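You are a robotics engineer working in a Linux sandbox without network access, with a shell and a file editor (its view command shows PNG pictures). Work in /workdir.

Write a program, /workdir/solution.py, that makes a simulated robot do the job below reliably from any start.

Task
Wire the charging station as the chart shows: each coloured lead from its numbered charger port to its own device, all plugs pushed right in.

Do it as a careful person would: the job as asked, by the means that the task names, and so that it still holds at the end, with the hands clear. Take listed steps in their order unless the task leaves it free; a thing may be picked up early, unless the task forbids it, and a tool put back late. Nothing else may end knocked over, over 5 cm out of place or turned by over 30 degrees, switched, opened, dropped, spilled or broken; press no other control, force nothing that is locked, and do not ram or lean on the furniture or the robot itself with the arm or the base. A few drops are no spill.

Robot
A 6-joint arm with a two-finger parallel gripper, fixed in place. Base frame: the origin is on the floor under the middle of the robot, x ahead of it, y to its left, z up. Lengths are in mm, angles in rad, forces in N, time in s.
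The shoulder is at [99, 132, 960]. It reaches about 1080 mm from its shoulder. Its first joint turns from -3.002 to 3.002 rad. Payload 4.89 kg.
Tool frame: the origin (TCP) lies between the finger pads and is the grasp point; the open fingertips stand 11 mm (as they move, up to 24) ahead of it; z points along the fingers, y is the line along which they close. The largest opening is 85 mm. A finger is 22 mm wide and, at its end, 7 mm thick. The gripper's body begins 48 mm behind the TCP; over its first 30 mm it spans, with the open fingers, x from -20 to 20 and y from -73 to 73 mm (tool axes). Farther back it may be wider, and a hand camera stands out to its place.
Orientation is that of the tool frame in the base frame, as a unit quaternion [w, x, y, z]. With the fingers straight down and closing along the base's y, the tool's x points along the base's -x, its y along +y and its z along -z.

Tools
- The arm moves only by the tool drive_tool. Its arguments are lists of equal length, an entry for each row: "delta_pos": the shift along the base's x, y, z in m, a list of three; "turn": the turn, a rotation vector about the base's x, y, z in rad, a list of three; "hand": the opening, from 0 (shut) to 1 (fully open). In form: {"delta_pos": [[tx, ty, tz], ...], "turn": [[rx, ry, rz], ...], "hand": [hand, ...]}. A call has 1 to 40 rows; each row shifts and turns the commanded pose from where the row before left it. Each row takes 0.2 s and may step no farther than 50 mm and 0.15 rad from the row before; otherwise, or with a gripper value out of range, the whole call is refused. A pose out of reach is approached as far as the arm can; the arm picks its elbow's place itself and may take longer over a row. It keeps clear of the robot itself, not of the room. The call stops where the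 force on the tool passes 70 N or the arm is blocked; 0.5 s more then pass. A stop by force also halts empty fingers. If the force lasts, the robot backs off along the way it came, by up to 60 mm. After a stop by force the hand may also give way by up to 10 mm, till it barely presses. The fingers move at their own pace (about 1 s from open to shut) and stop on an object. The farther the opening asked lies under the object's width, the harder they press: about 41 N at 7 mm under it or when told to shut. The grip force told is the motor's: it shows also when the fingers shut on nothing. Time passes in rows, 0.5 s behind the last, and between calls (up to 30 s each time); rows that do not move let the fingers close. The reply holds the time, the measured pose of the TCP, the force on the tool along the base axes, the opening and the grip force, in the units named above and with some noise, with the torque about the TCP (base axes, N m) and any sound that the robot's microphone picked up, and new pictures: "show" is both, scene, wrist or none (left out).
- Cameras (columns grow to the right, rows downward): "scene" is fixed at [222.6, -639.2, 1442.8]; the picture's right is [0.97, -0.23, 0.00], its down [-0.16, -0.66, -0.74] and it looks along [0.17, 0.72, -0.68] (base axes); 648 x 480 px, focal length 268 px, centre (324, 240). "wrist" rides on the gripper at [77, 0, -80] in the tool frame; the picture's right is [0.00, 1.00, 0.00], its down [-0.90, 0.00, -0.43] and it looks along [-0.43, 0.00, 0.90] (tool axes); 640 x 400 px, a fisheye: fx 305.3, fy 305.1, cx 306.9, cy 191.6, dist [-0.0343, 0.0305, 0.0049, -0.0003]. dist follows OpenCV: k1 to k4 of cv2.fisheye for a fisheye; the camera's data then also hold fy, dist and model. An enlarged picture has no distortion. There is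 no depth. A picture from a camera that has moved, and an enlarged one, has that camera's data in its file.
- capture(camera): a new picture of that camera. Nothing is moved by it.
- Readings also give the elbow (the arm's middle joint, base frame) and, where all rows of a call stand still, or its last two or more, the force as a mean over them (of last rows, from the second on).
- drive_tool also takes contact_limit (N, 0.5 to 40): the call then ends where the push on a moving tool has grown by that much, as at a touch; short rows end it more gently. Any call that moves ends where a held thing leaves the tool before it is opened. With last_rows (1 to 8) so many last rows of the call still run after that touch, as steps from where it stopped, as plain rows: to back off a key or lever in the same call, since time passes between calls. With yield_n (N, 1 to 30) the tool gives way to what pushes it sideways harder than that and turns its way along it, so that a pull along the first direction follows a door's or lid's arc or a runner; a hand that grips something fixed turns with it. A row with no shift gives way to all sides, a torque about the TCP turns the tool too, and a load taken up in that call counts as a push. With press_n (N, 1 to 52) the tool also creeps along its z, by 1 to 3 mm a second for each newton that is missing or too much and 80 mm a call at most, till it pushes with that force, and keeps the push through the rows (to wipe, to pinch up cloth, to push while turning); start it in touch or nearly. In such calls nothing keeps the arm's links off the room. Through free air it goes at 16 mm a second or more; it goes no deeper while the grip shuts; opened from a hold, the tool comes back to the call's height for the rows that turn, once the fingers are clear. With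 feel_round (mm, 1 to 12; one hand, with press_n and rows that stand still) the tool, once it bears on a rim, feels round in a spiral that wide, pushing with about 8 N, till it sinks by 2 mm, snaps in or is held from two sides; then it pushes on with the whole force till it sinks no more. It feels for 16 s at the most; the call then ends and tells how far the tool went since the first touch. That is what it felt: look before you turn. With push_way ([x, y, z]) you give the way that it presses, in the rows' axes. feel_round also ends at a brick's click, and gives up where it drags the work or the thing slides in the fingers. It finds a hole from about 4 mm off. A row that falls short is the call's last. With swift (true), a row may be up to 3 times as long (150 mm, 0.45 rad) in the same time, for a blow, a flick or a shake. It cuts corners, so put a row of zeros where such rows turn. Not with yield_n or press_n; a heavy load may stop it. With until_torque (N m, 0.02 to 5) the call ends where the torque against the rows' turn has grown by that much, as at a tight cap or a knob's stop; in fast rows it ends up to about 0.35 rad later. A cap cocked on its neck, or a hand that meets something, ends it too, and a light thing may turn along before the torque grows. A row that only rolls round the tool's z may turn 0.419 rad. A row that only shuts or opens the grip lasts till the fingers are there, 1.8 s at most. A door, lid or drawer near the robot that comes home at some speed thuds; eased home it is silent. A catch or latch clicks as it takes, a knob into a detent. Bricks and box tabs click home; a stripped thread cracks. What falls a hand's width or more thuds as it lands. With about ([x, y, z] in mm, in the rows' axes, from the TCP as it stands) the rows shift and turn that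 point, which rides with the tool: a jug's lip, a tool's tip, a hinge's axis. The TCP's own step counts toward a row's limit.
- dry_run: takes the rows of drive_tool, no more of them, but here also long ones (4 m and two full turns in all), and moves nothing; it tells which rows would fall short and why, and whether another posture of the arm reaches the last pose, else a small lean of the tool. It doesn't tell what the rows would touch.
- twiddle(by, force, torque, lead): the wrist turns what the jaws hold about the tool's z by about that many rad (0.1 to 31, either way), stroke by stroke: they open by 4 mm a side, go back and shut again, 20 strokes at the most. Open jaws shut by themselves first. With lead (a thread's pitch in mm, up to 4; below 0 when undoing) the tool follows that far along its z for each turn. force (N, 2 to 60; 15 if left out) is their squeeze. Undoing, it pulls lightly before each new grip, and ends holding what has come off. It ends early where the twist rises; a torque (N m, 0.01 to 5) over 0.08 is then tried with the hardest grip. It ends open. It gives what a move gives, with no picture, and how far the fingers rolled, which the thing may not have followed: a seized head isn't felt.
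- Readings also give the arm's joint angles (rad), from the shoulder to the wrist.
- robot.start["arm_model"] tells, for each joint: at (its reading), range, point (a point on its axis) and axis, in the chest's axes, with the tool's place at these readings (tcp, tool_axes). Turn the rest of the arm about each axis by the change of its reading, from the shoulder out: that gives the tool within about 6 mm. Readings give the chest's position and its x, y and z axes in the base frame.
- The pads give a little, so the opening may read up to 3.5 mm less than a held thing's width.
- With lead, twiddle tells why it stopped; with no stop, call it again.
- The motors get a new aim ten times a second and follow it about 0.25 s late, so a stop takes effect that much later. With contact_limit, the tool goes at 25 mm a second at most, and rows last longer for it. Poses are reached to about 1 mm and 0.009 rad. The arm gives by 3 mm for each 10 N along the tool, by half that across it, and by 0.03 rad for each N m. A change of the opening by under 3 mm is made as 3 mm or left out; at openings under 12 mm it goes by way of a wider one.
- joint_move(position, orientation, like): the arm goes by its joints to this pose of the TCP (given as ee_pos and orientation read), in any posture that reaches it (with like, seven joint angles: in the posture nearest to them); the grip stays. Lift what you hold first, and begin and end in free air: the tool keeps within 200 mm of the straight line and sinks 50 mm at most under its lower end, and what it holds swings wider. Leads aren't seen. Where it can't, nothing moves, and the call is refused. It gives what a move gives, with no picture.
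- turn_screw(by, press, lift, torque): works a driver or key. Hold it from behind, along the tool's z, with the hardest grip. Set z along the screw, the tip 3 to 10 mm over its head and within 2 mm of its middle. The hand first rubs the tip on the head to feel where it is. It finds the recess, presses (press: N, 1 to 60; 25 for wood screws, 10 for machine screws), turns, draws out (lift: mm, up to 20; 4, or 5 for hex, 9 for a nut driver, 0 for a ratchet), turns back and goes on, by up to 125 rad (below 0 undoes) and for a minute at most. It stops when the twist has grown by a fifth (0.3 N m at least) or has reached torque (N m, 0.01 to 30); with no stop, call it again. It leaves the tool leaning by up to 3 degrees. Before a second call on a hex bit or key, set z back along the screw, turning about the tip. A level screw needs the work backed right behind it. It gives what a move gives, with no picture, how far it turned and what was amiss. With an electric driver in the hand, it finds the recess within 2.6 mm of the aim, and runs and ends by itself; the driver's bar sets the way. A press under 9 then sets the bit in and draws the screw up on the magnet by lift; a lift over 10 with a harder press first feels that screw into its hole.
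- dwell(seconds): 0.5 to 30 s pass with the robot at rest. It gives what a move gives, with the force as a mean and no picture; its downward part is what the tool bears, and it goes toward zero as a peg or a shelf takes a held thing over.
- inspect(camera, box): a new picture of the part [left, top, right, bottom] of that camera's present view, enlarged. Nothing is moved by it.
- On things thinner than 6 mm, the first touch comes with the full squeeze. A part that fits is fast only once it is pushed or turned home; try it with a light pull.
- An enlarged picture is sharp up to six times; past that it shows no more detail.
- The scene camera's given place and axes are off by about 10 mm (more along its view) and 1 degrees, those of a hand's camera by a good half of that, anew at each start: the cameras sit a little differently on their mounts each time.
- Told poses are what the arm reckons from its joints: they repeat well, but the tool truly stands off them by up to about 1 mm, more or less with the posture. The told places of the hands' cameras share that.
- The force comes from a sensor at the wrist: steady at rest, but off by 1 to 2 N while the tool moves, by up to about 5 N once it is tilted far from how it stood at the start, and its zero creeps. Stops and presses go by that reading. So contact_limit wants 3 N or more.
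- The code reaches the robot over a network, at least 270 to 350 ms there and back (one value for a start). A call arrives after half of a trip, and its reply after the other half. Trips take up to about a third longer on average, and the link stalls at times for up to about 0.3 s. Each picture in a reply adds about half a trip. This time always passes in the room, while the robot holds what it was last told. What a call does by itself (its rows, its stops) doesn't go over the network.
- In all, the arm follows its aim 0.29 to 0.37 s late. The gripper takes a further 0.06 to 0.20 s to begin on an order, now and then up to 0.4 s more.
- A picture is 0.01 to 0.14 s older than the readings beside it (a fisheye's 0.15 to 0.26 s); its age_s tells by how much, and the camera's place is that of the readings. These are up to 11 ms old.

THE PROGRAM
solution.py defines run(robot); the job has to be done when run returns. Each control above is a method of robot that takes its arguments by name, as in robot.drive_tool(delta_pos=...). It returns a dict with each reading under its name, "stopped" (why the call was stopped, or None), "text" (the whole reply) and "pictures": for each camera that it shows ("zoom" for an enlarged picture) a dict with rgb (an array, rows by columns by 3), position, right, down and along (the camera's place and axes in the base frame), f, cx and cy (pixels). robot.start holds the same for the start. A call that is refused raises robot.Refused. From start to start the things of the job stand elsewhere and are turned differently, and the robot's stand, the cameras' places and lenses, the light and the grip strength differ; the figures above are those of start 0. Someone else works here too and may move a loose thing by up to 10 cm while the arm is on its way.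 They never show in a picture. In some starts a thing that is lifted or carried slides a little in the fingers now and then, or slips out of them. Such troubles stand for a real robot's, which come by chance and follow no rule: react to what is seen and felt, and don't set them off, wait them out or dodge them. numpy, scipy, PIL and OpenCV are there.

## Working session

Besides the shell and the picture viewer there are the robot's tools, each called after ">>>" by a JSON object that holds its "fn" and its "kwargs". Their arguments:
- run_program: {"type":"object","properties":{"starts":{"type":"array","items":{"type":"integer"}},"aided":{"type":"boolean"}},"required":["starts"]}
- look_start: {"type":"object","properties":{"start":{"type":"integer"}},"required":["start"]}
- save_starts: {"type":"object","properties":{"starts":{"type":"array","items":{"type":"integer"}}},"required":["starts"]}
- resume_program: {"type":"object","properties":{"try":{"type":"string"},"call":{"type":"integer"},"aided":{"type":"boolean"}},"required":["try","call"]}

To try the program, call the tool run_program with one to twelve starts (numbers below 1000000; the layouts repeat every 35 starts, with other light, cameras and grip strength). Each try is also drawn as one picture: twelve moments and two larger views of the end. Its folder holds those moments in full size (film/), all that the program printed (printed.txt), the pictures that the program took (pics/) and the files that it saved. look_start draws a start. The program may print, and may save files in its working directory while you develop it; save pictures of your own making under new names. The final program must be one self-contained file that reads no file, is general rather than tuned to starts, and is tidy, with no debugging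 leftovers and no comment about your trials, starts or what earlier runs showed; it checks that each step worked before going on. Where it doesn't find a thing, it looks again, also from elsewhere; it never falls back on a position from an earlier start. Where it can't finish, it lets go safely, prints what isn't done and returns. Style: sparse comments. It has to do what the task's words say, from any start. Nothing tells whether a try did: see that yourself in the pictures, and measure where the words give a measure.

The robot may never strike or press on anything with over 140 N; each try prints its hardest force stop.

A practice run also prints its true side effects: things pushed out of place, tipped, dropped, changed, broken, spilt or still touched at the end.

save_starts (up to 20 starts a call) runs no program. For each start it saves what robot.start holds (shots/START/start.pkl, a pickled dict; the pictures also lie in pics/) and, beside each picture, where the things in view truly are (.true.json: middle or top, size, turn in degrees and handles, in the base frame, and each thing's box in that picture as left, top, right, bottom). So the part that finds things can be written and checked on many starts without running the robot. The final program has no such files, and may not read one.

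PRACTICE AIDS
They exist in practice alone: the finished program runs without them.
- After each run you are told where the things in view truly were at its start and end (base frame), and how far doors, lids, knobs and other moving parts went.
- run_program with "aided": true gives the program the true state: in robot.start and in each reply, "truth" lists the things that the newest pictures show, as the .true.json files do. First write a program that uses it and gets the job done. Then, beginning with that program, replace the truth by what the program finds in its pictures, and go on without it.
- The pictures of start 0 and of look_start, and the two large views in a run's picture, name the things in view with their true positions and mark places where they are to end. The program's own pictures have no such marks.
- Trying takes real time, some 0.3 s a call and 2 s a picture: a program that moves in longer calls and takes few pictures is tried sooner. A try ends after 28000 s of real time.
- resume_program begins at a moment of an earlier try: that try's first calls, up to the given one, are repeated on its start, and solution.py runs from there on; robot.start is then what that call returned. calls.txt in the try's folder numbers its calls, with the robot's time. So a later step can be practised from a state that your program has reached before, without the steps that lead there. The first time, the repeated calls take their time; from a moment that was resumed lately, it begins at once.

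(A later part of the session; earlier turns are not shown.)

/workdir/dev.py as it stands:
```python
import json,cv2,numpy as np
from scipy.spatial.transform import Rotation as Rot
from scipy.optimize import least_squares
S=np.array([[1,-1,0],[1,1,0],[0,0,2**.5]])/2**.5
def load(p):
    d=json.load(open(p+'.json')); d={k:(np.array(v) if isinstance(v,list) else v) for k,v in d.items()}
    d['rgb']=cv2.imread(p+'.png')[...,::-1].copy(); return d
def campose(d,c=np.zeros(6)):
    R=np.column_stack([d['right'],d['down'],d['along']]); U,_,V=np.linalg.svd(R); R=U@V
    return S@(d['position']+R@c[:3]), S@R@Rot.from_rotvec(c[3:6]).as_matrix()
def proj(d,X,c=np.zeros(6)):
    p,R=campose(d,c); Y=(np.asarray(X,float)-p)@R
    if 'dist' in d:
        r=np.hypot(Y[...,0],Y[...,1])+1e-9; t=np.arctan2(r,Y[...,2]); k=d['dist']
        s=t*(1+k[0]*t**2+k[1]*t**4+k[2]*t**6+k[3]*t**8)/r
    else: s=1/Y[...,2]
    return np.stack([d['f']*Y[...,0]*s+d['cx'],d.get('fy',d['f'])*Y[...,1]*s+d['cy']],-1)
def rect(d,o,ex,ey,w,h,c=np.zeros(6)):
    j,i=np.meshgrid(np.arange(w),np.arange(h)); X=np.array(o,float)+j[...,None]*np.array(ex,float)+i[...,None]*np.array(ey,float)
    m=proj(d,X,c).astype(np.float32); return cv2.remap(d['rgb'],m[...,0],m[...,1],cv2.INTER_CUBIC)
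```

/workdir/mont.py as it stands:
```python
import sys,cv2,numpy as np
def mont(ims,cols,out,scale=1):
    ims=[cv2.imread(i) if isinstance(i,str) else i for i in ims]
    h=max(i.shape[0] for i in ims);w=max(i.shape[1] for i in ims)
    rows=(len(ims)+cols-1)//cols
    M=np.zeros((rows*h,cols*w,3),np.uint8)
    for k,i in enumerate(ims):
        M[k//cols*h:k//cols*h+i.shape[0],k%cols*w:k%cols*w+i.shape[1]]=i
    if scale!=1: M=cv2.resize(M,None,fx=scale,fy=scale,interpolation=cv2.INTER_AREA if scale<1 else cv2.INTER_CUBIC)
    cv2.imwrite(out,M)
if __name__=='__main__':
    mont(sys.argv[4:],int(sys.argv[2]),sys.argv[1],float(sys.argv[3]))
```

>>> {"fn": "run_program", "kwargs": {"starts": [1,5,9,14,16,18,19,23,26,29,30,33]}}

```text
start 1: the program ran to its end; ended at 5 s after 2 calls; force stops 0; side effects: none; picture: runs/007_start1/film.png
truly, at the start (base frame, mm): red lead middle [900.0, 198.0, 743.0]; red wide plug middle [923.0, 51.0, 745.0], turned -148.0 degrees; red round plug middle [1024.0, 116.0, 746.0], turned -148.0 degrees; blue lead middle [773.0, 80.0, 743.0]; blue wide plug middle [792.0, -67.0, 745.0], turned -149.0 degrees; yellow lead middle [450.0, -228.0, 743.0]; yellow wide plug middle [585.0, -290.0, 745.0], turned -138.0 degrees; yellow narrow plug middle [495.0, -369.0, 745.0], turned -138.0 degrees; green lead middle [609.0, -109.0, 743.0]; green round plug middle [666.0, -246.0, 746.0], turned -134.0 degrees; electric toothbrush middle [644.0, -446.0, 890.0], turned -135.0 degrees
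truly, at the end (base frame, mm): red lead middle [900.0, 198.0, 743.0]; red wide plug middle [923.0, 51.0, 745.0], turned -148.0 degrees; red round plug middle [1024.0, 116.0, 746.0], turned -148.0 degrees; blue lead middle [773.0, 80.0, 743.0]; blue wide plug middle [792.0, -67.0, 745.0], turned -149.0 degrees; blue narrow plug middle [894.0, -4.0, 745.0], turned -149.0 degrees; yellow lead middle [450.0, -228.0, 743.0]; yellow wide plug middle [585.0, -290.0, 745.0], turned -138.0 degrees; yellow narrow plug middle [495.0, -369.0, 745.0], turned -138.0 degrees; green lead middle [609.0, -109.0, 743.0]; green wide plug middle [749.0, -159.0, 745.0], turned -134.0 degrees; green round plug middle [666.0, -246.0, 746.0], turned -134.0 degrees; electric toothbrush middle [644.0, -446.0, 890.0], turned -135.0 degrees; wiring chart middle [945.0, -358.0, 905.0], turned -138.0 degrees
go [ 590.2  -17.4 1150.2] [ 0.1 -0.1  0.2] [ 0.0014 -0.0014  0.    ] None [-0.2 -0.4  0. ] [ 0.04 -0.03 -0.01] 85.2 0.0 []
go [ 622.3  311.2 1150.2] [0.1 0.1 0.2] [ 0.0049  0.0034 -0.0017] None [-0.4  0.4 -0.1] [-0.05 -0.06  0.01] 85.2 0.1 []

start 5: the program ran to its end; ended at 6 s after 2 calls; force stops 0; side effects: none; picture: runs/007_start5/film.png
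truly, at the start (base frame, mm): red lead middle [789.0, 26.0, 743.0]; red wide plug middle [807.0, -122.0, 745.0], turned -149.0 degrees; red round plug middle [910.0, -61.0, 746.0], turned -149.0 degrees; blue lead middle [588.0, -187.0, 743.0]; blue wide plug middle [674.0, -308.0, 745.0], turned -122.0 degrees; blue narrow plug middle [735.0, -205.0, 745.0], turned -124.0 degrees; yellow lead middle [429.0, -369.0, 743.0]; yellow wide plug middle [574.0, -405.0, 745.0], turned -128.0 degrees; yellow narrow plug middle [499.0, -500.0, 745.0], turned -128.0 degrees; green lead middle [525.0, -139.0, 743.0]; green wide plug middle [656.0, -206.0, 745.0], turned -140.0 degrees; green round plug middle [573.0, -277.0, 746.0], turned -135.0 degrees; electric toothbrush middle [538.0, -623.0, 890.0], turned -135.0 degrees
truly, at the end (base frame, mm): red lead middle [789.0, 26.0, 743.0]; red wide plug middle [807.0, -122.0, 745.0], turned -149.0 degrees; red round plug middle [910.0, -61.0, 746.0], turned -149.0 degrees; blue lead middle [588.0, -187.0, 743.0]; blue wide plug middle [674.0, -308.0, 745.0], turned -122.0 degrees; blue narrow plug middle [735.0, -205.0, 745.0], turned -124.0 degrees; yellow lead middle [429.0, -369.0, 743.0]; yellow wide plug middle [574.0, -405.0, 745.0], turned -128.0 degrees; yellow narrow plug middle [499.0, -500.0, 745.0], turned -128.0 degrees; green lead middle [525.0, -139.0, 743.0]; green wide plug middle [656.0, -206.0, 745.0], turned -140.0 degrees; green round plug middle [573.0, -277.0, 746.0], turned -135.0 degrees; face brush middle [881.0, -280.0, 819.0], turned -135.0 degrees
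go [ 503.2 -176.5 1150.8] [-0.1  0.4  0.8] [0. 0. 0.] None [-0.8 -0.1 -0.5] [-0.01 -0.11 -0.01] 85.2 0.0 []
go [ 621.5  311.6 1150.1] [-0.8  0.5  0.1] [0.     0.     0.0023] None [0.1 0.4 0.4] [-0.06  0.01  0.01] 85.2 0.0 []

start 9: the program ran to its end; ended at 5 s after 2 calls; force stops 0; side effects: none; picture: runs/007_start9/film.png
truly, at the start (base frame, mm): red lead middle [740.0, -114.0, 743.0]; red wide plug middle [852.0, -212.0, 745.0], turned -107.0 degrees; red round plug middle [888.0, -97.0, 746.0], turned -107.0 degrees; blue lead middle [642.0, -215.0, 743.0]; blue wide plug middle [713.0, -346.0, 745.0], turned -132.0 degrees; blue narrow plug middle [784.0, -250.0, 745.0], turned -127.0 degrees; yellow lead middle [514.0, -302.0, 743.0]; yellow wide plug middle [612.0, -399.0, 745.0], turned -164.0 degrees; yellow narrow plug middle [505.0, -461.0, 745.0], turned -164.0 degrees; green lead middle [647.0, -274.0, 743.0]; green wide plug middle [783.0, -343.0, 745.0], turned -139.0 degrees; green round plug middle [686.0, -411.0, 746.0], turned -140.0 degrees
truly, at the end (base frame, mm): red lead middle [740.0, -114.0, 743.0]; red wide plug middle [852.0, -212.0, 745.0], turned -107.0 degrees; red round plug middle [888.0, -97.0, 746.0], turned -107.0 degrees; blue lead middle [642.0, -215.0, 743.0]; blue wide plug middle [713.0, -346.0, 745.0], turned -132.0 degrees; blue narrow plug middle [784.0, -250.0, 745.0], turned -127.0 degrees; yellow lead middle [514.0, -302.0, 743.0]; yellow wide plug middle [612.0, -399.0, 745.0], turned -164.0 degrees; yellow narrow plug middle [505.0, -461.0, 745.0], turned -164.0 degrees; green lead middle [647.0, -274.0, 743.0]; green wide plug middle [783.0, -343.0, 745.0], turned -139.0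 degrees; green round plug middle [686.0, -411.0, 746.0], turned -140.0 degrees
go [ 353.1  475.  1150.4] [-0.7 -0.1  0.4] [0. 0. 0.] None [ 0.2 -0.1  0.8] [ 0.    0.03 -0.03] 85.1 0.0 []
go [ 621.8  311.3 1150.5] [-0.5  0.2  0.5] [ 0.0039 -0.0021  0.0042] None [-0.5  0.8  0.8] [-0.13 -0.07 -0.02] 85.1 0.0 []

start 14: the program ran to its end; ended at 4 s after 2 calls; force stops 0; side effects: none; picture: runs/007_start14/film.png
truly, at the start (base frame, mm): red lead middle [671.0, 31.0, 743.0]; red wide plug middle [736.0, -103.0, 745.0], turned -130.0 degrees; red round plug middle [814.0, -12.0, 746.0], turned -130.0 degrees; blue lead middle [665.0, -43.0, 743.0]; blue wide plug middle [730.0, -176.0, 745.0], turned -127.0 degrees; blue narrow plug middle [807.0, -84.0, 745.0], turned -130.0 degrees; yellow lead middle [401.0, -267.0, 743.0]; yellow wide plug middle [544.0, -308.0, 745.0], turned -130.0 degrees; yellow narrow plug middle [467.0, -400.0, 745.0], turned -130.0 degrees; green lead middle [525.0, -27.0, 743.0]; green wide plug middle [657.0, -67.0, 746.0], turned -140.0 degrees; green round plug middle [577.0, -185.0, 746.0], turned -142.0 degrees; electric toothbrush middle [573.0, -517.0, 890.0], turned -135.0 degrees
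truly, at the end (base frame, mm): red lead middle [671.0, 31.0, 743.0]; red wide plug middle [736.0, -103.0, 745.0], turned -130.0 degrees; red round plug middle [814.0, -12.0, 746.0], turned -130.0 degrees; blue lead middle [665.0, -43.0, 743.0]; blue wide plug middle [730.0, -176.0, 745.0], turned -127.0 degrees; blue narrow plug middle [807.0, -84.0, 745.0], turned -130.0 degrees; yellow lead middle [401.0, -267.0, 743.0]; yellow wide plug middle [544.0, -308.0, 745.0], turned -130.0 degrees; yellow narrow plug middle [467.0, -400.0, 745.0], turned -130.0 degrees; green lead middle [525.0, -27.0, 743.0]; green wide plug middle [657.0, -67.0, 746.0], turned -140.0 degrees; green round plug middle [577.0, -185.0, 746.0], turned -142.0 degrees; face brush middle [916.0, -174.0, 819.0], turned -135.0 degrees; wiring chart middle [900.0, -421.0, 905.0], turned -134.0 degrees; electric toothbrush middle [573.0, -517.0, 890.0], turned -135.0 degrees
go [ 429.1  175.2 1149.7] [-0.4  0.4 -0.3] [0. 0. 0.] None [ 0.  -0.3 -0.3] [ 0.04  0.01 -0.02] 85.1 0.0 []
go [ 621.8  311.2 1149.6] [-0.5  0.1 -0.4] [0.0021 0.0039 0.0003] None [-0.5 -0.5 -0.3] [ 0.08 -0.06  0.  ] 85.1 0.0 []

start 16: the program ran to its end; ended at 4 s after 2 calls; force stops 0; side effects: none; picture: runs/007_start16/film.png
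truly, at the start (base frame, mm): red lead middle [796.0, -12.0, 744.0]; red wide plug middle [872.0, -144.0, 745.0], turned -125.0 degrees; red round plug middle [942.0, -37.0, 746.0], turned -125.0 degrees; blue lead middle [791.0, -18.0, 743.0]; blue wide plug middle [804.0, -165.0, 745.0], turned -146.0 degrees; blue narrow plug middle [927.0, -95.0, 745.0], turned -141.0 degrees; yellow lead middle [588.0, -104.0, 742.0]; yellow wide plug middle [721.0, -170.0, 745.0], turned -141.0 degrees; yellow narrow plug middle [628.0, -246.0, 745.0], turned -140.0 degrees; green lead middle [676.0, -119.0, 743.0]; green wide plug middle [803.0, -202.0, 745.0], turned -148.0 degrees; green round plug middle [699.0, -261.0, 746.0], turned -148.0 degrees; electric toothbrush middle [715.0, -517.0, 890.0], turned -135.0 degrees
truly, at the end (base frame, mm): red lead middle [796.0, -12.0, 744.0]; red wide plug middle [872.0, -144.0, 745.0], turned -125.0 degrees; red round plug middle [942.0, -37.0, 746.0], turned -125.0 degrees; blue lead middle [791.0, -18.0, 743.0]; blue wide plug middle [804.0, -165.0, 745.0], turned -146.0 degrees; blue narrow plug middle [927.0, -95.0, 745.0], turned -141.0 degrees; yellow lead middle [588.0, -104.0, 742.0]; yellow wide plug middle [721.0, -170.0, 745.0], turned -141.0 degrees; yellow narrow plug middle [628.0, -246.0, 745.0], turned -140.0 degrees; green lead middle [676.0, -119.0, 743.0]; green wide plug middle [803.0, -202.0, 745.0], turned -148.0 degrees; green round plug middle [699.0, -261.0, 746.0], turned -148.0 degrees; electric toothbrush middle [715.0, -517.0, 890.0], turned -135.0 degrees
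go [ 598.6  172.8 1150.1] [-0.1  0.1  0.1] [0. 0. 0.] None [ 0.4  0.2 -0.3] [-0.04  0.06 -0.02] 85.1 0.1 []
go [ 621.8  311.1 1149.7] [-0.5 -0.1 -0.3] [0.     0.     0.0003] None [ 0.4 -0.1  0. ] [0.02 0.05 0.01] 85.1 0.0 []

start 18: the program ran to its end; ended at 5 s after 2 calls; force stops 0; side effects: none; picture: runs/007_start18/film.png
truly, at the start (base frame, mm): red lead middle [609.0, -41.0, 743.0]; red wide plug middle [699.0, -160.0, 745.0], turned -121.0 degrees; red round plug middle [756.0, -54.0, 746.0], turned -119.0 degrees; blue lead middle [643.0, -88.0, 743.0]; blue wide plug middle [681.0, -220.0, 745.0], turned -130.0 degrees; blue narrow plug middle [786.0, -153.0, 745.0], turned -138.0 degrees; yellow lead middle [384.0, -330.0, 743.0]; yellow wide plug middle [514.0, -397.0, 745.0], turned -143.0 degrees; yellow narrow plug middle [422.0, -474.0, 745.0], turned -142.0 degrees; green lead middle [474.0, -251.0, 743.0]; green wide plug middle [620.0, -227.0, 745.0], turned -104.0 degrees; green round plug middle [590.0, -343.0, 746.0], turned -104.0 degrees; face brush middle [916.0, -245.0, 819.0], turned -135.0 degrees
truly, at the end (base frame, mm): red lead middle [609.0, -41.0, 743.0]; red wide plug middle [699.0, -160.0, 745.0], turned -121.0 degrees; red round plug middle [756.0, -54.0, 746.0], turned -119.0 degrees; blue lead middle [643.0, -88.0, 743.0]; blue wide plug middle [681.0, -220.0, 745.0], turned -130.0 degrees; blue narrow plug middle [786.0, -153.0, 745.0], turned -138.0 degrees; yellow lead middle [384.0, -330.0, 743.0]; yellow wide plug middle [514.0, -397.0, 745.0], turned -143.0 degrees; yellow narrow plug middle [422.0, -474.0, 745.0], turned -142.0 degrees; green lead middle [474.0, -251.0,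 743.0]; green wide plug middle [620.0, -227.0, 745.0], turned -104.0 degrees; green round plug middle [590.0, -343.0, 746.0], turned -104.0 degrees; face brush middle [916.0, -245.0, 819.0], turned -135.0 degrees
go [ 451.8  449.6 1149.6] [-0.3 -0.  -0.4] [0. 0. 0.] None [-0.5 -0.8 -0.1] [ 0.11 -0.08 -0.02] 85.2 0.0 []
go [ 622.   311.3 1149.2] [-0.3  0.1 -0.8] [-0.0011  0.0016  0.0042] None [ 0.  -0.7  0.8] [0.09 0.01 0.  ] 85.2 0.1 []

start 19: the program ran to its end; ended at 5 s after 2 calls; force stops 0; side effects: none; picture: runs/007_start19/film.png
truly, at the start (base frame, mm): red lead middle [892.0, 4.0, 743.0]; red wide plug middle [903.0, -145.0, 745.0], turned -152.0 degrees; red round plug middle [1009.0, -88.0, 746.0], turned -152.0 degrees; blue lead middle [718.0, -126.0, 743.0]; blue wide plug middle [749.0, -271.0, 745.0], turned -144.0 degrees; blue narrow plug middle [846.0, -200.0, 745.0], turned -144.0 degrees; yellow lead middle [467.0, -435.0, 743.0]; yellow wide plug middle [606.0, -489.0, 745.0], turned -135.0 degrees; yellow narrow plug middle [520.0, -573.0, 745.0], turned -135.0 degrees; green lead middle [608.0, -313.0, 743.0]; green wide plug middle [750.0, -357.0, 745.0], turned -131.0 degrees; green round plug middle [671.0, -448.0, 746.0], turned -131.0 degrees
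truly, at the end (base frame, mm): red lead middle [892.0, 4.0, 743.0]; red wide plug middle [903.0, -145.0, 745.0], turned -152.0 degrees; red round plug middle [1009.0, -88.0, 746.0], turned -152.0 degrees; blue lead middle [718.0, -126.0, 743.0]; blue wide plug middle [749.0, -271.0, 745.0], turned -144.0 degrees; blue narrow plug middle [846.0, -200.0, 745.0], turned -144.0 degrees; yellow lead middle [467.0, -435.0, 743.0]; yellow wide plug middle [606.0, -489.0, 745.0], turned -135.0 degrees; yellow narrow plug middle [520.0, -573.0, 745.0], turned -135.0 degrees; green lead middle [608.0, -313.0, 743.0]; green wide plug middle [750.0, -357.0, 745.0], turned -131.0 degrees; green round plug middle [671.0, -448.0, 746.0], turned -131.0 degrees
go [ 265.   492.  1150.4] [-0.1 -0.1  0.4] [0. 0. 0.] None [-0.1 -0.1 -0.1] [ 0.02 -0.02  0.  ] 85.1 0.0 []
go [ 621.5  310.7 1150.3] [-0.7 -0.4  0.3] [-0.0005 -0.0028  0.0003] None [0.4 0.6 0. ] [-0.09  0.04  0.01] 85.1 0.1 []

start 23: the program ran to its end; ended at 5 s after 2 calls; force stops 0; side effects: none; picture: runs/007_start23/film.png
truly, at the start (base frame, mm): red lead middle [677.0, 11.0, 743.0]; red wide plug middle [640.0, -133.0, 746.0], turned -171.0 degrees; red round plug middle [759.0, -114.0, 746.0], turned -171.0 degrees; blue lead middle [577.0, -129.0, 743.0]; blue wide plug middle [647.0, -260.0, 745.0], turned -128.0 degrees; blue narrow plug middle [720.0, -165.0, 745.0], turned -128.0 degrees; yellow lead middle [323.0, -210.0, 743.0]; yellow wide plug middle [421.0, -320.0, 745.0], turned -164.0 degrees; yellow narrow plug middle [311.0, -357.0, 745.0], turned -163.0 degrees; green lead middle [456.0, -199.0, 743.0]; green wide plug middle [591.0, -297.0, 745.0], turned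 -146.0 degrees; green round plug middle [474.0, -323.0, 746.0], turned -140.0 degrees
truly, at the end (base frame, mm): red lead middle [677.0, 11.0, 743.0]; red wide plug middle [640.0, -133.0, 746.0], turned -171.0 degrees; red round plug middle [759.0, -114.0, 746.0], turned -171.0 degrees; blue lead middle [577.0, -129.0, 743.0]; blue wide plug middle [647.0, -260.0, 745.0], turned -128.0 degrees; blue narrow plug middle [720.0, -165.0, 745.0], turned -128.0 degrees; yellow lead middle [323.0, -210.0, 743.0]; yellow wide plug middle [421.0, -320.0, 745.0], turned -164.0 degrees; yellow narrow plug middle [311.0, -357.0, 745.0], turned -163.0 degrees; green lead middle [456.0, -199.0, 743.0]; green wide plug middle [591.0, -297.0, 745.0], turned -146.0 degrees; green round plug middle [474.0, -323.0, 746.0], turned -140.0 degrees; face brush middle [846.0, -245.0, 819.0], turned -135.0 degrees; wiring chart middle [836.0, -468.0, 905.0], turned -137.0 degrees
go [ 309.   560.6 1150.1] [-0.3  0.1  0.1] [0. 0. 0.] None [0.1 0.4 0.7] [-0.05  0.04  0.01] 85.2 0.0 []
go [ 622.1  311.8 1150. ] [-0.1  0.7  0. ] [-0.0039  0.0021  0.0042] None [ 0.2  0.6 -0.2] [-0.08  0.04  0.01] 85.2 0.2 []

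start 26: the program ran to its end; ended at 4 s after 2 calls; force stops 0; side effects: none; picture: runs/007_start26/film.png
truly, at the start (base frame, mm): red lead middle [737.0, 83.0, 743.0]; red wide plug middle [769.0, -62.0, 745.0], turned -144.0 degrees; red round plug middle [866.0, 9.0, 746.0], turned -144.0 degrees; blue lead middle [568.0, -74.0, 743.0]; blue wide plug middle [645.0, -189.0, 745.0], turned -121.0 degrees; blue narrow plug middle [720.0, -104.0, 745.0], turned -117.0 degrees; yellow lead middle [346.0, -359.0, 743.0]; yellow wide plug middle [487.0, -406.0, 745.0], turned -132.0 degrees; yellow narrow plug middle [405.0, -494.0, 745.0], turned -132.0 degrees; green lead middle [496.0, -198.0, 743.0]; green wide plug middle [630.0, -253.0, 745.0], turned -132.0 degrees; green round plug middle [550.0, -340.0, 746.0], turned -138.0 degrees; face brush middle [881.0, -209.0, 819.0], turned -135.0 degrees; electric toothbrush middle [538.0, -552.0, 890.0], turned -135.0 degrees
truly, at the end (base frame, mm): red lead middle [737.0, 83.0, 743.0]; red wide plug middle [769.0, -62.0, 745.0], turned -144.0 degrees; red round plug middle [866.0, 9.0, 746.0], turned -144.0 degrees; blue lead middle [568.0, -74.0, 743.0]; blue wide plug middle [645.0, -189.0, 745.0], turned -121.0 degrees; blue narrow plug middle [720.0, -104.0, 745.0], turned -117.0 degrees; yellow lead middle [346.0, -359.0, 743.0]; yellow wide plug middle [487.0, -406.0, 745.0], turned -132.0 degrees; yellow narrow plug middle [405.0, -494.0, 745.0], turned -132.0 degrees; green lead middle [496.0, -198.0, 743.0]; green wide plug middle [630.0, -253.0, 745.0], turned -132.0 degrees; green round plug middle [550.0, -340.0, 746.0], turned -138.0 degrees; face brush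 middle [881.0, -209.0, 819.0], turned -135.0 degrees; wiring chart middle [887.0, -435.0, 905.0], turned -135.0 degrees
go [ 493.7  273.5 1150.2] [-0.6 -0.1  0.2] [0. 0. 0.] None [-0.1  0.6  0.5] [-0.09 -0.01 -0.01] 85.2 0.1 []
go [ 621.9  311.1 1149.5] [-0.4 -0.1 -0.5] [0.0016 0.0011 0.0003] None [ 0.3 -0.  -0.2] [0.01 0.04 0.  ] 85.2 0.1 []

start 29: the program ran to its end; ended at 6 s after 2 calls; force stops 0; side effects: none; picture: runs/007_start29/film.png
truly, at the start (base frame, mm): red lead middle [657.0, -142.0, 744.0]; red wide plug middle [754.0, -263.0, 745.0], turned -121.0 degrees; red round plug middle [797.0, -156.0, 746.0], turned -124.0 degrees; blue lead middle [703.0, -164.0, 743.0]; blue wide plug middle [712.0, -312.0, 745.0], turned -146.0 degrees; blue narrow plug middle [825.0, -251.0, 745.0], turned -152.0 degrees; yellow lead middle [421.0, -465.0, 743.0]; yellow wide plug middle [551.0, -537.0, 745.0], turned -143.0 degrees; yellow narrow plug middle [455.0, -608.0, 745.0], turned -143.0 degrees; green lead middle [590.0, -330.0, 743.0]; green wide plug middle [714.0, -411.0, 745.0], turned -147.0 degrees; green round plug middle [613.0, -477.0, 746.0], turned -147.0 degrees
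truly, at the end (base frame, mm): red lead middle [657.0, -142.0, 744.0]; red wide plug middle [754.0, -263.0, 745.0], turned -121.0 degrees; red round plug middle [797.0, -156.0, 746.0], turned -124.0 degrees; blue lead middle [703.0, -164.0, 743.0]; blue wide plug middle [712.0, -312.0, 745.0], turned -146.0 degrees; blue narrow plug middle [825.0, -251.0, 745.0], turned -152.0 degrees; yellow lead middle [421.0, -465.0, 743.0]; yellow wide plug middle [551.0, -537.0, 745.0], turned -143.0 degrees; yellow narrow plug middle [455.0, -608.0, 745.0], turned -143.0 degrees; green lead middle [590.0, -330.0, 743.0]; green wide plug middle [714.0, -411.0, 745.0], turned -147.0 degrees; green round plug middle [613.0, -477.0, 746.0], turned -147.0 degrees
go [ 267.1  503.5 1149.8] [-0.2 -0.1 -0.2] [0. 0. 0.] None [-0.1  0.4 -0.8] [-0.07 -0.01 -0.03] 85.2 0.0 []
go [ 621.5  310.6 1150. ] [-0.8 -0.5  0. ] [0.0005 0.0028 0.0003] None [-0.8  0.1  0.1] [-0.01 -0.13 -0.01] 85.2 0.0 []

start 30: the program ran to its end; ended at 6 s after 2 calls; force stops 0; side effects: none; picture: runs/007_start30/film.png
truly, at the start (base frame, mm): red lead middle [630.0, -113.0, 743.0]; red wide plug middle [744.0, -207.0, 745.0], turned -107.0 degrees; red round plug middle [779.0, -92.0, 746.0], turned -107.0 degrees; blue lead middle [663.0, -162.0, 743.0]; blue wide plug middle [725.0, -297.0, 745.0], turned -132.0 degrees; blue narrow plug middle [804.0, -207.0, 745.0], turned -131.0 degrees; yellow lead middle [367.0, -424.0, 743.0]; yellow wide plug middle [513.0, -395.0, 745.0], turned -103.0 degrees; yellow narrow plug middle [486.0, -512.0, 745.0], turned -103.0 degrees; green lead middle [506.0, -267.0, 743.0]; green wide plug middle [654.0, -270.0, 745.0], turned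 -115.0 degrees; green round plug middle [603.0, -379.0, 746.0], turned -115.0 degrees; electric toothbrush middle [609.0, -623.0, 890.0], turned -135.0 degrees
truly, at the end (base frame, mm): red lead middle [630.0, -113.0, 743.0]; red wide plug middle [744.0, -207.0, 745.0], turned -107.0 degrees; red round plug middle [779.0, -92.0, 746.0], turned -107.0 degrees; blue lead middle [663.0, -162.0, 743.0]; blue wide plug middle [725.0, -297.0, 745.0], turned -132.0 degrees; blue narrow plug middle [804.0, -207.0, 745.0], turned -131.0 degrees; yellow lead middle [367.0, -424.0, 743.0]; yellow wide plug middle [513.0, -395.0, 745.0], turned -103.0 degrees; yellow narrow plug middle [486.0, -512.0, 745.0], turned -103.0 degrees; green lead middle [506.0, -267.0, 743.0]; green wide plug middle [654.0, -270.0, 745.0], turned -115.0 degrees; green round plug middle [603.0, -379.0, 746.0], turned -115.0 degrees; face brush middle [952.0, -280.0, 819.0], turned -135.0 degrees
go [ 601.3 -122.5 1150. ] [ 0.  -0.3  0. ] [0. 0. 0.] None [-0.5  0.5 -0.3] [-0.06 -0.1  -0.01] 85.0 0.1 []
go [ 622.   311.2 1150.2] [-0.2  0.1  0.2] [-0.0039  0.0021  0.0003] None [1.1 0.4 0.1] [-0.03  0.13 -0.01] 85.0 0.0 []

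start 33: the program ran to its end; ended at 5 s after 2 calls; force stops 0; side effects: none; picture: runs/007_start33/film.png
truly, at the start (base frame, mm): red lead middle [708.0, 66.0, 743.0]; red wide plug middle [764.0, -71.0, 745.0], turned -134.0 degrees; red round plug middle [848.0, 14.0, 746.0], turned -134.0 degrees; blue lead middle [622.0, -85.0, 743.0]; blue wide plug middle [672.0, -225.0, 745.0], turned -136.0 degrees; blue narrow plug middle [758.0, -142.0, 745.0], turned -136.0 degrees; yellow lead middle [334.0, -380.0, 743.0]; yellow wide plug middle [483.0, -386.0, 745.0], turned -116.0 degrees; yellow narrow plug middle [429.0, -494.0, 745.0], turned -116.0 degrees; green lead middle [529.0, -114.0, 743.0]; green wide plug middle [677.0, -125.0, 745.0], turned -118.0 degrees; green round plug middle [620.0, -231.0, 746.0], turned -118.0 degrees; electric toothbrush middle [538.0, -552.0, 890.0], turned -135.0 degrees; wiring chart middle [869.0, -445.0, 905.0], turned -135.0 degrees; face brush middle [881.0, -209.0, 819.0], turned -135.0 degrees
truly, at the end (base frame, mm): red lead middle [708.0, 66.0, 743.0]; red wide plug middle [764.0, -71.0, 745.0], turned -134.0 degrees; red round plug middle [848.0, 14.0, 746.0], turned -134.0 degrees; blue lead middle [622.0, -85.0, 743.0]; blue wide plug middle [672.0, -225.0, 745.0], turned -136.0 degrees; blue narrow plug middle [758.0, -142.0, 745.0], turned -136.0 degrees; yellow lead middle [334.0, -380.0, 743.0]; yellow wide plug middle [483.0, -386.0, 745.0], turned -116.0 degrees; yellow narrow plug middle [429.0, -494.0, 745.0], turned -116.0 degrees; green lead middle [529.0, -114.0, 743.0]; green wide plug middle [677.0, -125.0, 745.0], turned -118.0 degrees; green round plug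 middle [620.0, -231.0, 746.0], turned -118.0 degrees; face brush middle [881.0, -209.0, 819.0], turned -135.0 degrees; wiring chart middle [869.0, -445.0, 905.0], turned -135.0 degrees
go [ 625.3  115.9 1149.9] [-0.1 -0.1 -0.1] [0. 0. 0.] None [ 0.4  0.2 -0.5] [-0.03  0.06 -0.04] 85.2 0.0 []
go [ 622.2  311.2 1150.4] [-0.1  0.1  0.4] [-0.0016 -0.0011 -0.002 ] None [ 0.3 -0.1 -0.1] [ 0.02  0.02 -0.02] 85.2 0.0 []
```

```bash
cd /workdir; python3 mont.py v/a.png 4 0.7 runs/007_start*/pics/001_wrist.png
```

```text
[ WARN:0@0.006] global loadsave.cpp:275 findDecoder imread_('runs/007_start*/pics/001_wrist.png'): can't open/read file: check file path/integrity
Traceback (most recent call last):
  File "/workdir/mont.py", line 12, in <module>
    mont(sys.argv[4:],int(sys.argv[2]),sys.argv[1],float(sys.argv[3]))
    ~~~~^^^^^^^^^^^^^^^^^^^^^^^^^^^^^^^^^^^^^^^^^^^^^^^^^^^^^^^^^^^^^^
  File "/workdir/mont.py", line 4, in mont
    h=max(i.shape[0] for i in ims);w=max(i.shape[1] for i in ims)
  File "/workdir/mont.py", line 4, in <genexpr>
    h=max(i.shape[0] for i in ims);w=max(i.shape[1] for i in ims)
          ^^^^^^^
AttributeError: 'NoneType' object has no attribute 'shape'
```

View /workdir/v/a.png

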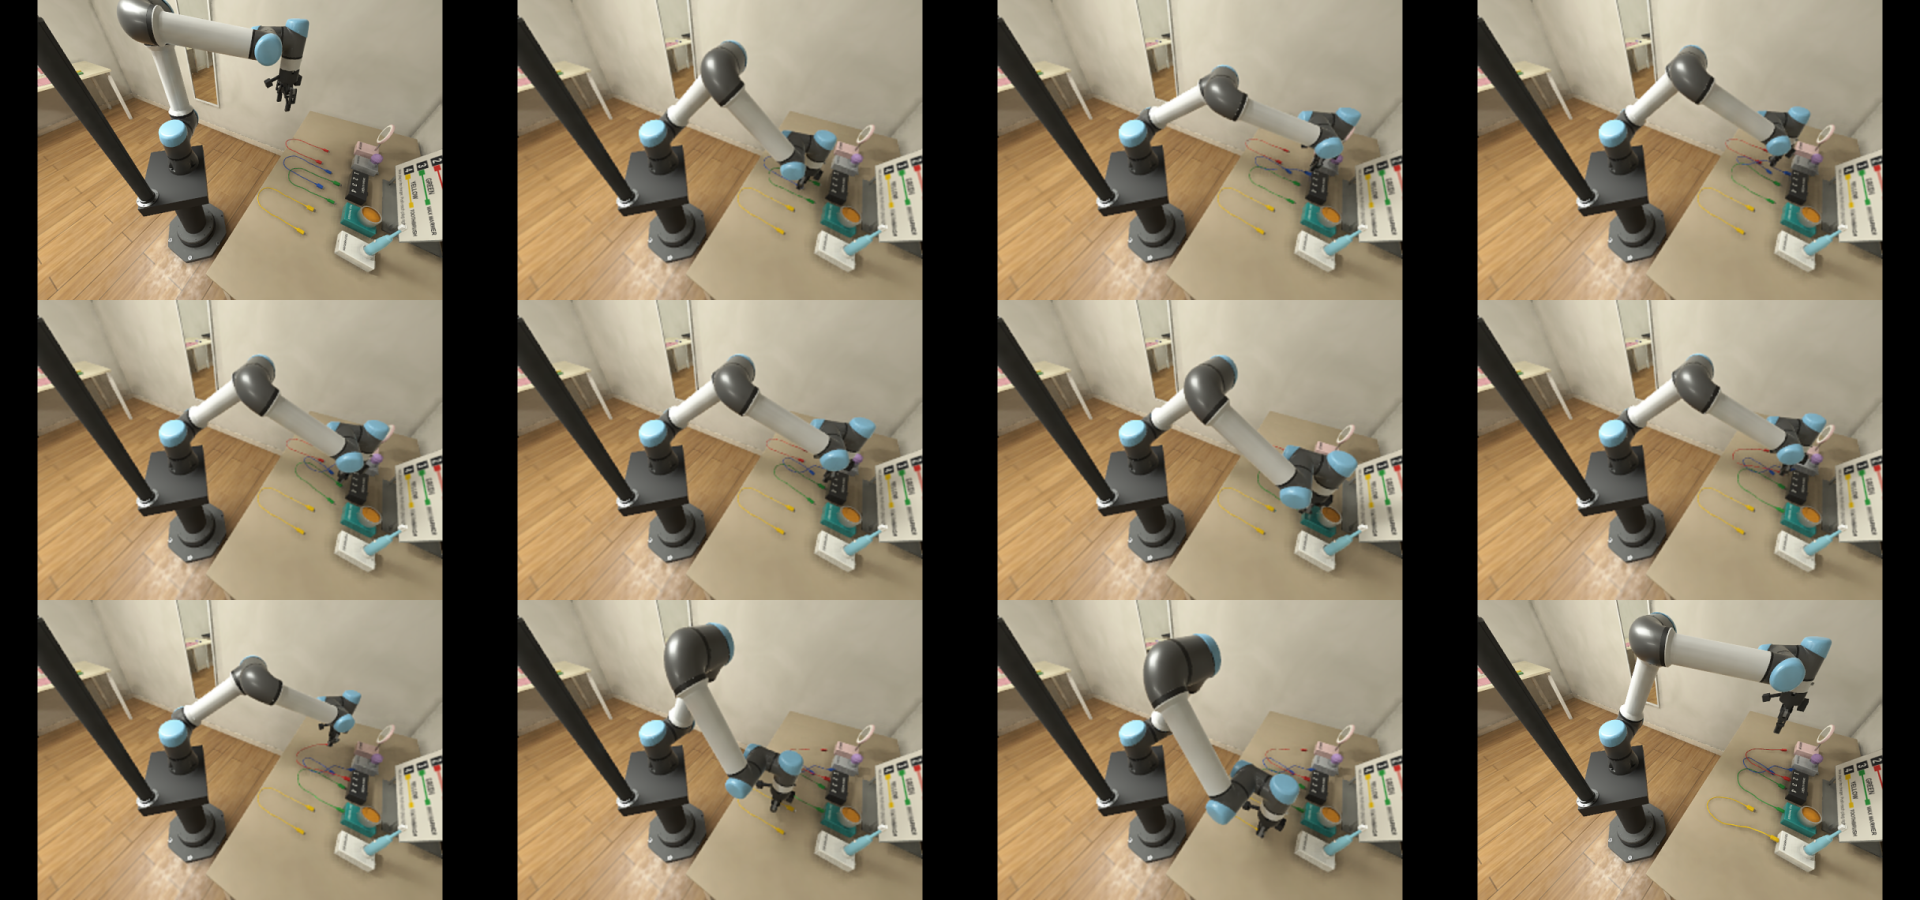

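```bash
cd /workdir; ls -d runs/*; ls runs/007_start1/pics; python3 mont.py v/a.png 4 0.7 $(for d in runs/007_start*; do ls $d/pics/*wrist.png | tail -1; done)
```

```text
runs/002_start1
runs/004_start0
runs/005_start0
runs/006_start0
runs/006_start10
runs/006_start23
runs/006_start3
runs/007_start1
runs/007_start14
runs/007_start16
runs/007_start18
runs/007_start19
runs/007_start23
runs/007_start26
runs/007_start29
runs/007_start30
runs/007_start33
runs/007_start5
runs/007_start9
000_scene.json
000_scene.png
000_wrist.json
000_wrist.png
002_wrist.json
002_wrist.png
```

View /workdir/v/a.png

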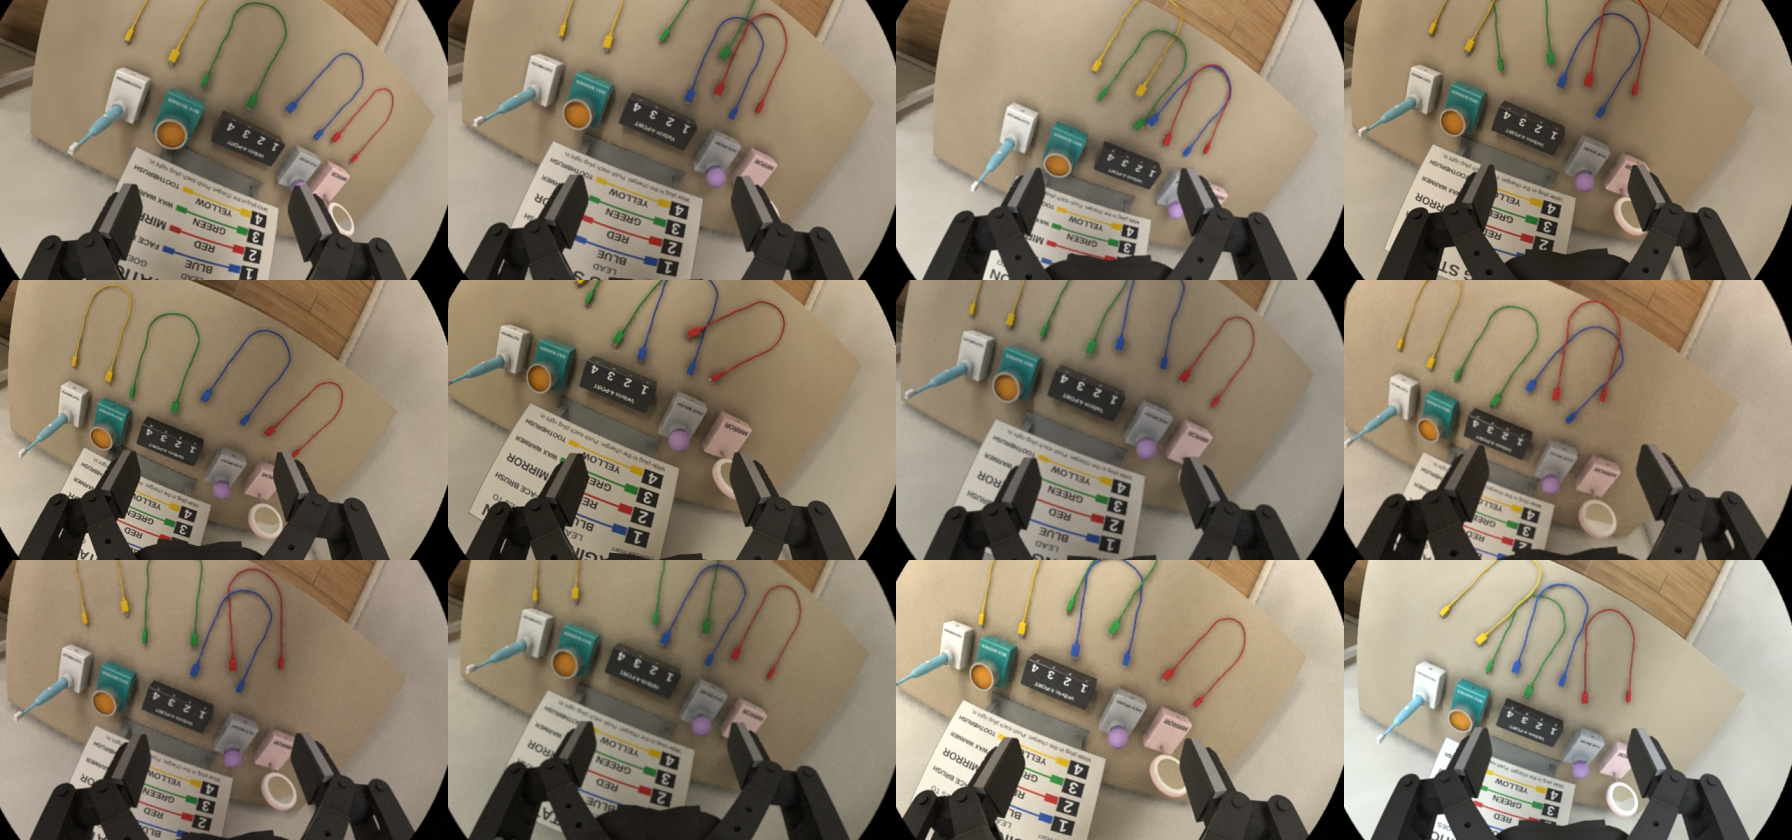

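```bash
cd /workdir; mkdir -p src; cat > src/a_head.py <<'E'
"""Wires the charging station: every lead from its charger port to its device."""
import cv2
import numpy as np
from scipy.optimize import least_squares
from scipy.spatial.transform import Rotation

UP = np.array([0.0, 0.0, 1.0])
TABLE_GUESS = 740.0
TABLE_TINT = np.array([1.15, 1.0, 0.78])
PORT_HEIGHT = 28.0
BOX_HEIGHT = 44.0

# Sockets: kind, and rough place along the row of faces, leftward from the charger's middle.
SOCKETS = {
    "port 1": ("wide", 60), "port 2": ("wide", 20), "port 3": ("wide", -20), "port 4": ("wide", -60),
    "face brush": ("narrow", 175), "mirror": ("round", 310),
    "wax warmer": ("round", -175), "toothbrush": ("narrow", -310),
}
CHARGER = ["port 1", "port 2", "port 3", "port 4"]
CHART = {
    "blue": ("port 1", "face brush"), "red": ("port 2", "mirror"),
    "green": ("port 3", "wax warmer"), "yellow": ("port 4", "toothbrush"),
}


class Failure(Exception):
    pass


def rot(vector):
    return Rotation.from_rotvec(vector).as_matrix()


def rotvec(matrix):
    return Rotation.from_matrix(matrix).as_rotvec()


def heading(yaw):
    return np.array([np.cos(yaw), np.sin(yaw), 0.0])


def wrap(angle):
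    return (angle + np.pi) % (2 * np.pi) - np.pi


def level_axes(yaw, pitch=0.0, roll=0.0):
    """Columns: ahead, left, up. A positive pitch raises the nose."""
    return rot([0, 0, yaw]) @ rot([0, -pitch, 0]) @ rot([roll, 0, 0])


def hand_axes(yaw, pitch=0.0, roll=0.0):
    """Fingers down, with the camera behind them and looking along yaw."""
    return rot([0, 0, yaw]) @ rot([roll, 0, 0]) @ rot([0, -pitch, 0]) @ np.diag([-1.0, 1.0, -1.0])


E
cat > src/b_view.py <<'E'
# ---------------------------------------------------------------- pictures

class Camera:
    """A picture's camera; fix is the shift and turn by which it sits off its told place."""

    def __init__(self, picture, fix):
        self.picture = picture
        told = np.column_stack([picture["right"], picture["down"], picture["along"]])
        told = Rotation.from_matrix(told).as_matrix()
        self.place = np.asarray(picture["position"], float) + told @ fix[:3]
        self.axes = told @ rot(fix[3:])

    def project(self, points):
        pic = self.picture
        local = (np.asarray(points, float) - self.place) @ self.axes
        if pic.get("dist") is not None:
            radius = np.hypot(local[..., 0], local[..., 1]) + 1e-9
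            angle = np.minimum(np.arctan2(radius, local[..., 2]), 1.6)
            scale = angle * (1 + sum(k * angle ** (2 * i + 2) for i, k in enumerate(pic["dist"]))) / radius
        else:
            scale = 1 / np.maximum(local[..., 2], 1e-3)
        return np.stack([pic["f"] * local[..., 0] * scale + pic["cx"],
                         pic.get("fy", pic["f"]) * local[..., 1] * scale + pic["cy"]], -1)

    def sample(self, image, points, outside=0.0):
        pixels = np.clip(self.project(points), -1e4, 1e4).astype(np.float32)
        return cv2.remap(image, pixels[..., 0], pixels[..., 1], cv2.INTER_LINEAR,
                         borderMode=cv2.BORDER_CONSTANT, borderValue=(outside,) * 3)

    def sees(self, points, margin=0):
        pixels = self.project(points)
        rows, cols = self.picture["rgb"].shape[:2]
        return ((pixels >= margin) & (pixels <= [cols - 1 - margin, rows - 1 - margin])).all(-1)


def grid(centre, right, down, half_cols, half_rows):
    cols, rows = np.meshgrid(np.arange(-half_cols, half_cols + 1), np.arange(-half_rows, half_rows + 1))
    return centre + cols[..., None] * right + rows[..., None] * down


def balanced(rgb, gains, blur=0.8):
    return cv2.GaussianBlur(rgb.astype(np.float32), (0, 0), blur) * gains.astype(np.float32)


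def ramp(value, low, high):
    return np.clip((value - low) / (high - low), 0, 1).astype(np.float32)


def table_gains(rgb):
    """Channel gains that give the table, which fills most of the picture's middle, its known tint."""
    rows, cols = rgb.shape[:2]
    colour = np.median(rgb[:rows // 2, cols // 4:3 * cols // 4].reshape(-1, 3), axis=0)
    return 130 * TABLE_TINT / np.maximum(colour, 1)


E
cat > src/c_station.py <<'E'
# ---------------------------------------------------------------- the station

def find_row(camera, gains):
    """Rough middle of the charger's face and the way into it, from the colours of the boxes' tops."""
    step, half = 5.0, 130
    centre = camera.place + camera.axes[:, 2] * (TABLE_GUESS - camera.place[2]) / camera.axes[2, 2]
    centre[2] = TABLE_GUESS + BOX_HEIGHT
    image = balanced(camera.picture["rgb"], gains)
    red, green, blue = np.moveaxis(image + 8, -1, 0)
    teal = ramp(np.minimum(green, blue) / red, 1.3, 1.9) * ramp(-np.abs(np.log(blue / green)), -0.4, -0.2)
    dark = ramp(-image.max(-1), -95, -65)
    cool = ramp(blue / green, 0.84, 0.93) * ramp(-image.max(-1) / np.maximum(image.min(-1), 1), -1.7, -1.45)
    pink = cool * ramp(red / green, 1.18, 1.28)
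    white = cool * ramp(green, 140, 170) * (1 - pink)
    table = ramp(-blue / green, -0.92, -0.84) * ramp(green, 70, 100)
    layers = np.dstack([teal, dark, pink, white]), table
    best = (-np.inf, None, None)
    bearing = np.arctan2(centre[1], centre[0])
    for yaw in bearing + np.radians(np.arange(-75, 76, 2)):
        ahead, left, _ = level_axes(yaw).T
        points = grid(centre, left * step, ahead * step, half, half)
        tops, bare = (camera.sample(layer, points) for layer in layers)

        def mean(layer, u0, u1, v, width):
            box = cv2.blur(layer, (int(width / step) | 1, int((u1 - u0) / step) | 1))
            return np.roll(box, (-round((u0 + u1) / 2 / step), -round(v / step)), (0, 1))

        score = (1.5 * mean(tops[..., 0], -10, 45, -175, 85) + 1.5 * mean(tops[..., 1], -10, 65, 0, 165)
                 + 0.5 * mean(tops[..., 2], -10, 80, 310, 80) + 0.5 * mean(tops[..., 3], -10, 60, -310, 75)
                 + mean(bare, -60, -20, -60, 320))
        row, col = np.unravel_index(score.argmax(), score.shape)
        if score[row, col] > best[0]:
            best = (score[row, col], points[row, col] - UP * BOX_HEIGHT, yaw)
    return best


E
cat > mk.py <<'E'
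import glob
def source(): return ''.join(open(f).read() for f in sorted(glob.glob('/workdir/src/*.py')))
E
cat > t3.py <<'E'
import mk,glob,time,pickle
exec(mk.source())
from dev import load,S
for d in sorted(glob.glob('runs/007*')):
    p=load(d+'/pics/002_wrist'); c=Camera(p,np.zeros(6)); g=table_gains(p['rgb']); t=time.time()
    sc,o,yaw=find_row(c,g); print(d,(130*TABLE_TINT/g).round(),round(sc,2),(S@o).round(),np.degrees(yaw).round(1),round(time.time()-t,2))
M=[]
for s in range(35):
    d=pickle.load(open(f'shots/{s}/start.pkl','rb')); w,x,y,z=d['orientation']; R=Rotation.from_quat([x,y,z,w]).as_matrix(); p=d['pictures']['wrist']
    M.append([*((p['position']-d['ee_pos'])@R),*(np.array(p['along'])@R),p['f'],p['cx'],p['cy'],*p['rgb'].shape[:2]])
np.set_printoptions(suppress=True,linewidth=200); print(np.min(M,0).round(2),np.max(M,0).round(2),sep='\n')
E
python3 t3.py
```

```text
runs/007_start1 [148. 129. 103.] 3.71 [697. 452. 740.] -43.6 0.94
runs/007_start14 [144. 124. 101.] 3.59 [692. 350. 740.] -43.7 0.87
runs/007_start16 [168. 148. 122.] 3.53 [772. 454. 740.] -41.6 1.18
runs/007_start18 [136. 115.  90.] 3.58 [728. 307. 740.] -43.6 1.0
runs/007_start19 [139. 119.  92.] 3.91 [823. 302. 740.] -39.8 0.87
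runs/007_start23 [133. 114.  89.] 3.6 [695. 246. 740.] -43.7 0.86
runs/007_start26 [129. 115.  94.] 3.8 [697. 300. 740.] -43.8 0.86
runs/007_start29 [157. 133. 103.] 3.86 [820. 251. 740.] -39.8 0.84
runs/007_start30 [137. 116.  94.] 3.8 [784. 302. 740.] -41.8 0.85
runs/007_start33 [124. 110.  88.] 3.39 [685. 314. 740.] -43.8 0.89
runs/007_start5 [175. 155. 123.] 3.76 [741. 244. 740.] -43.6 0.9
runs/007_start9 [175. 165. 143.] 3.63 [810. 347. 740.] -41.6 0.97
[ 75.3   -1.4  -79.6   -0.43  -0.     0.9  305.3  306.9  191.6  400.   640.  ]
[ 78.5    1.6  -75.    -0.43   0.     0.9  305.3  306.9  191.6  400.   640.  ]
```

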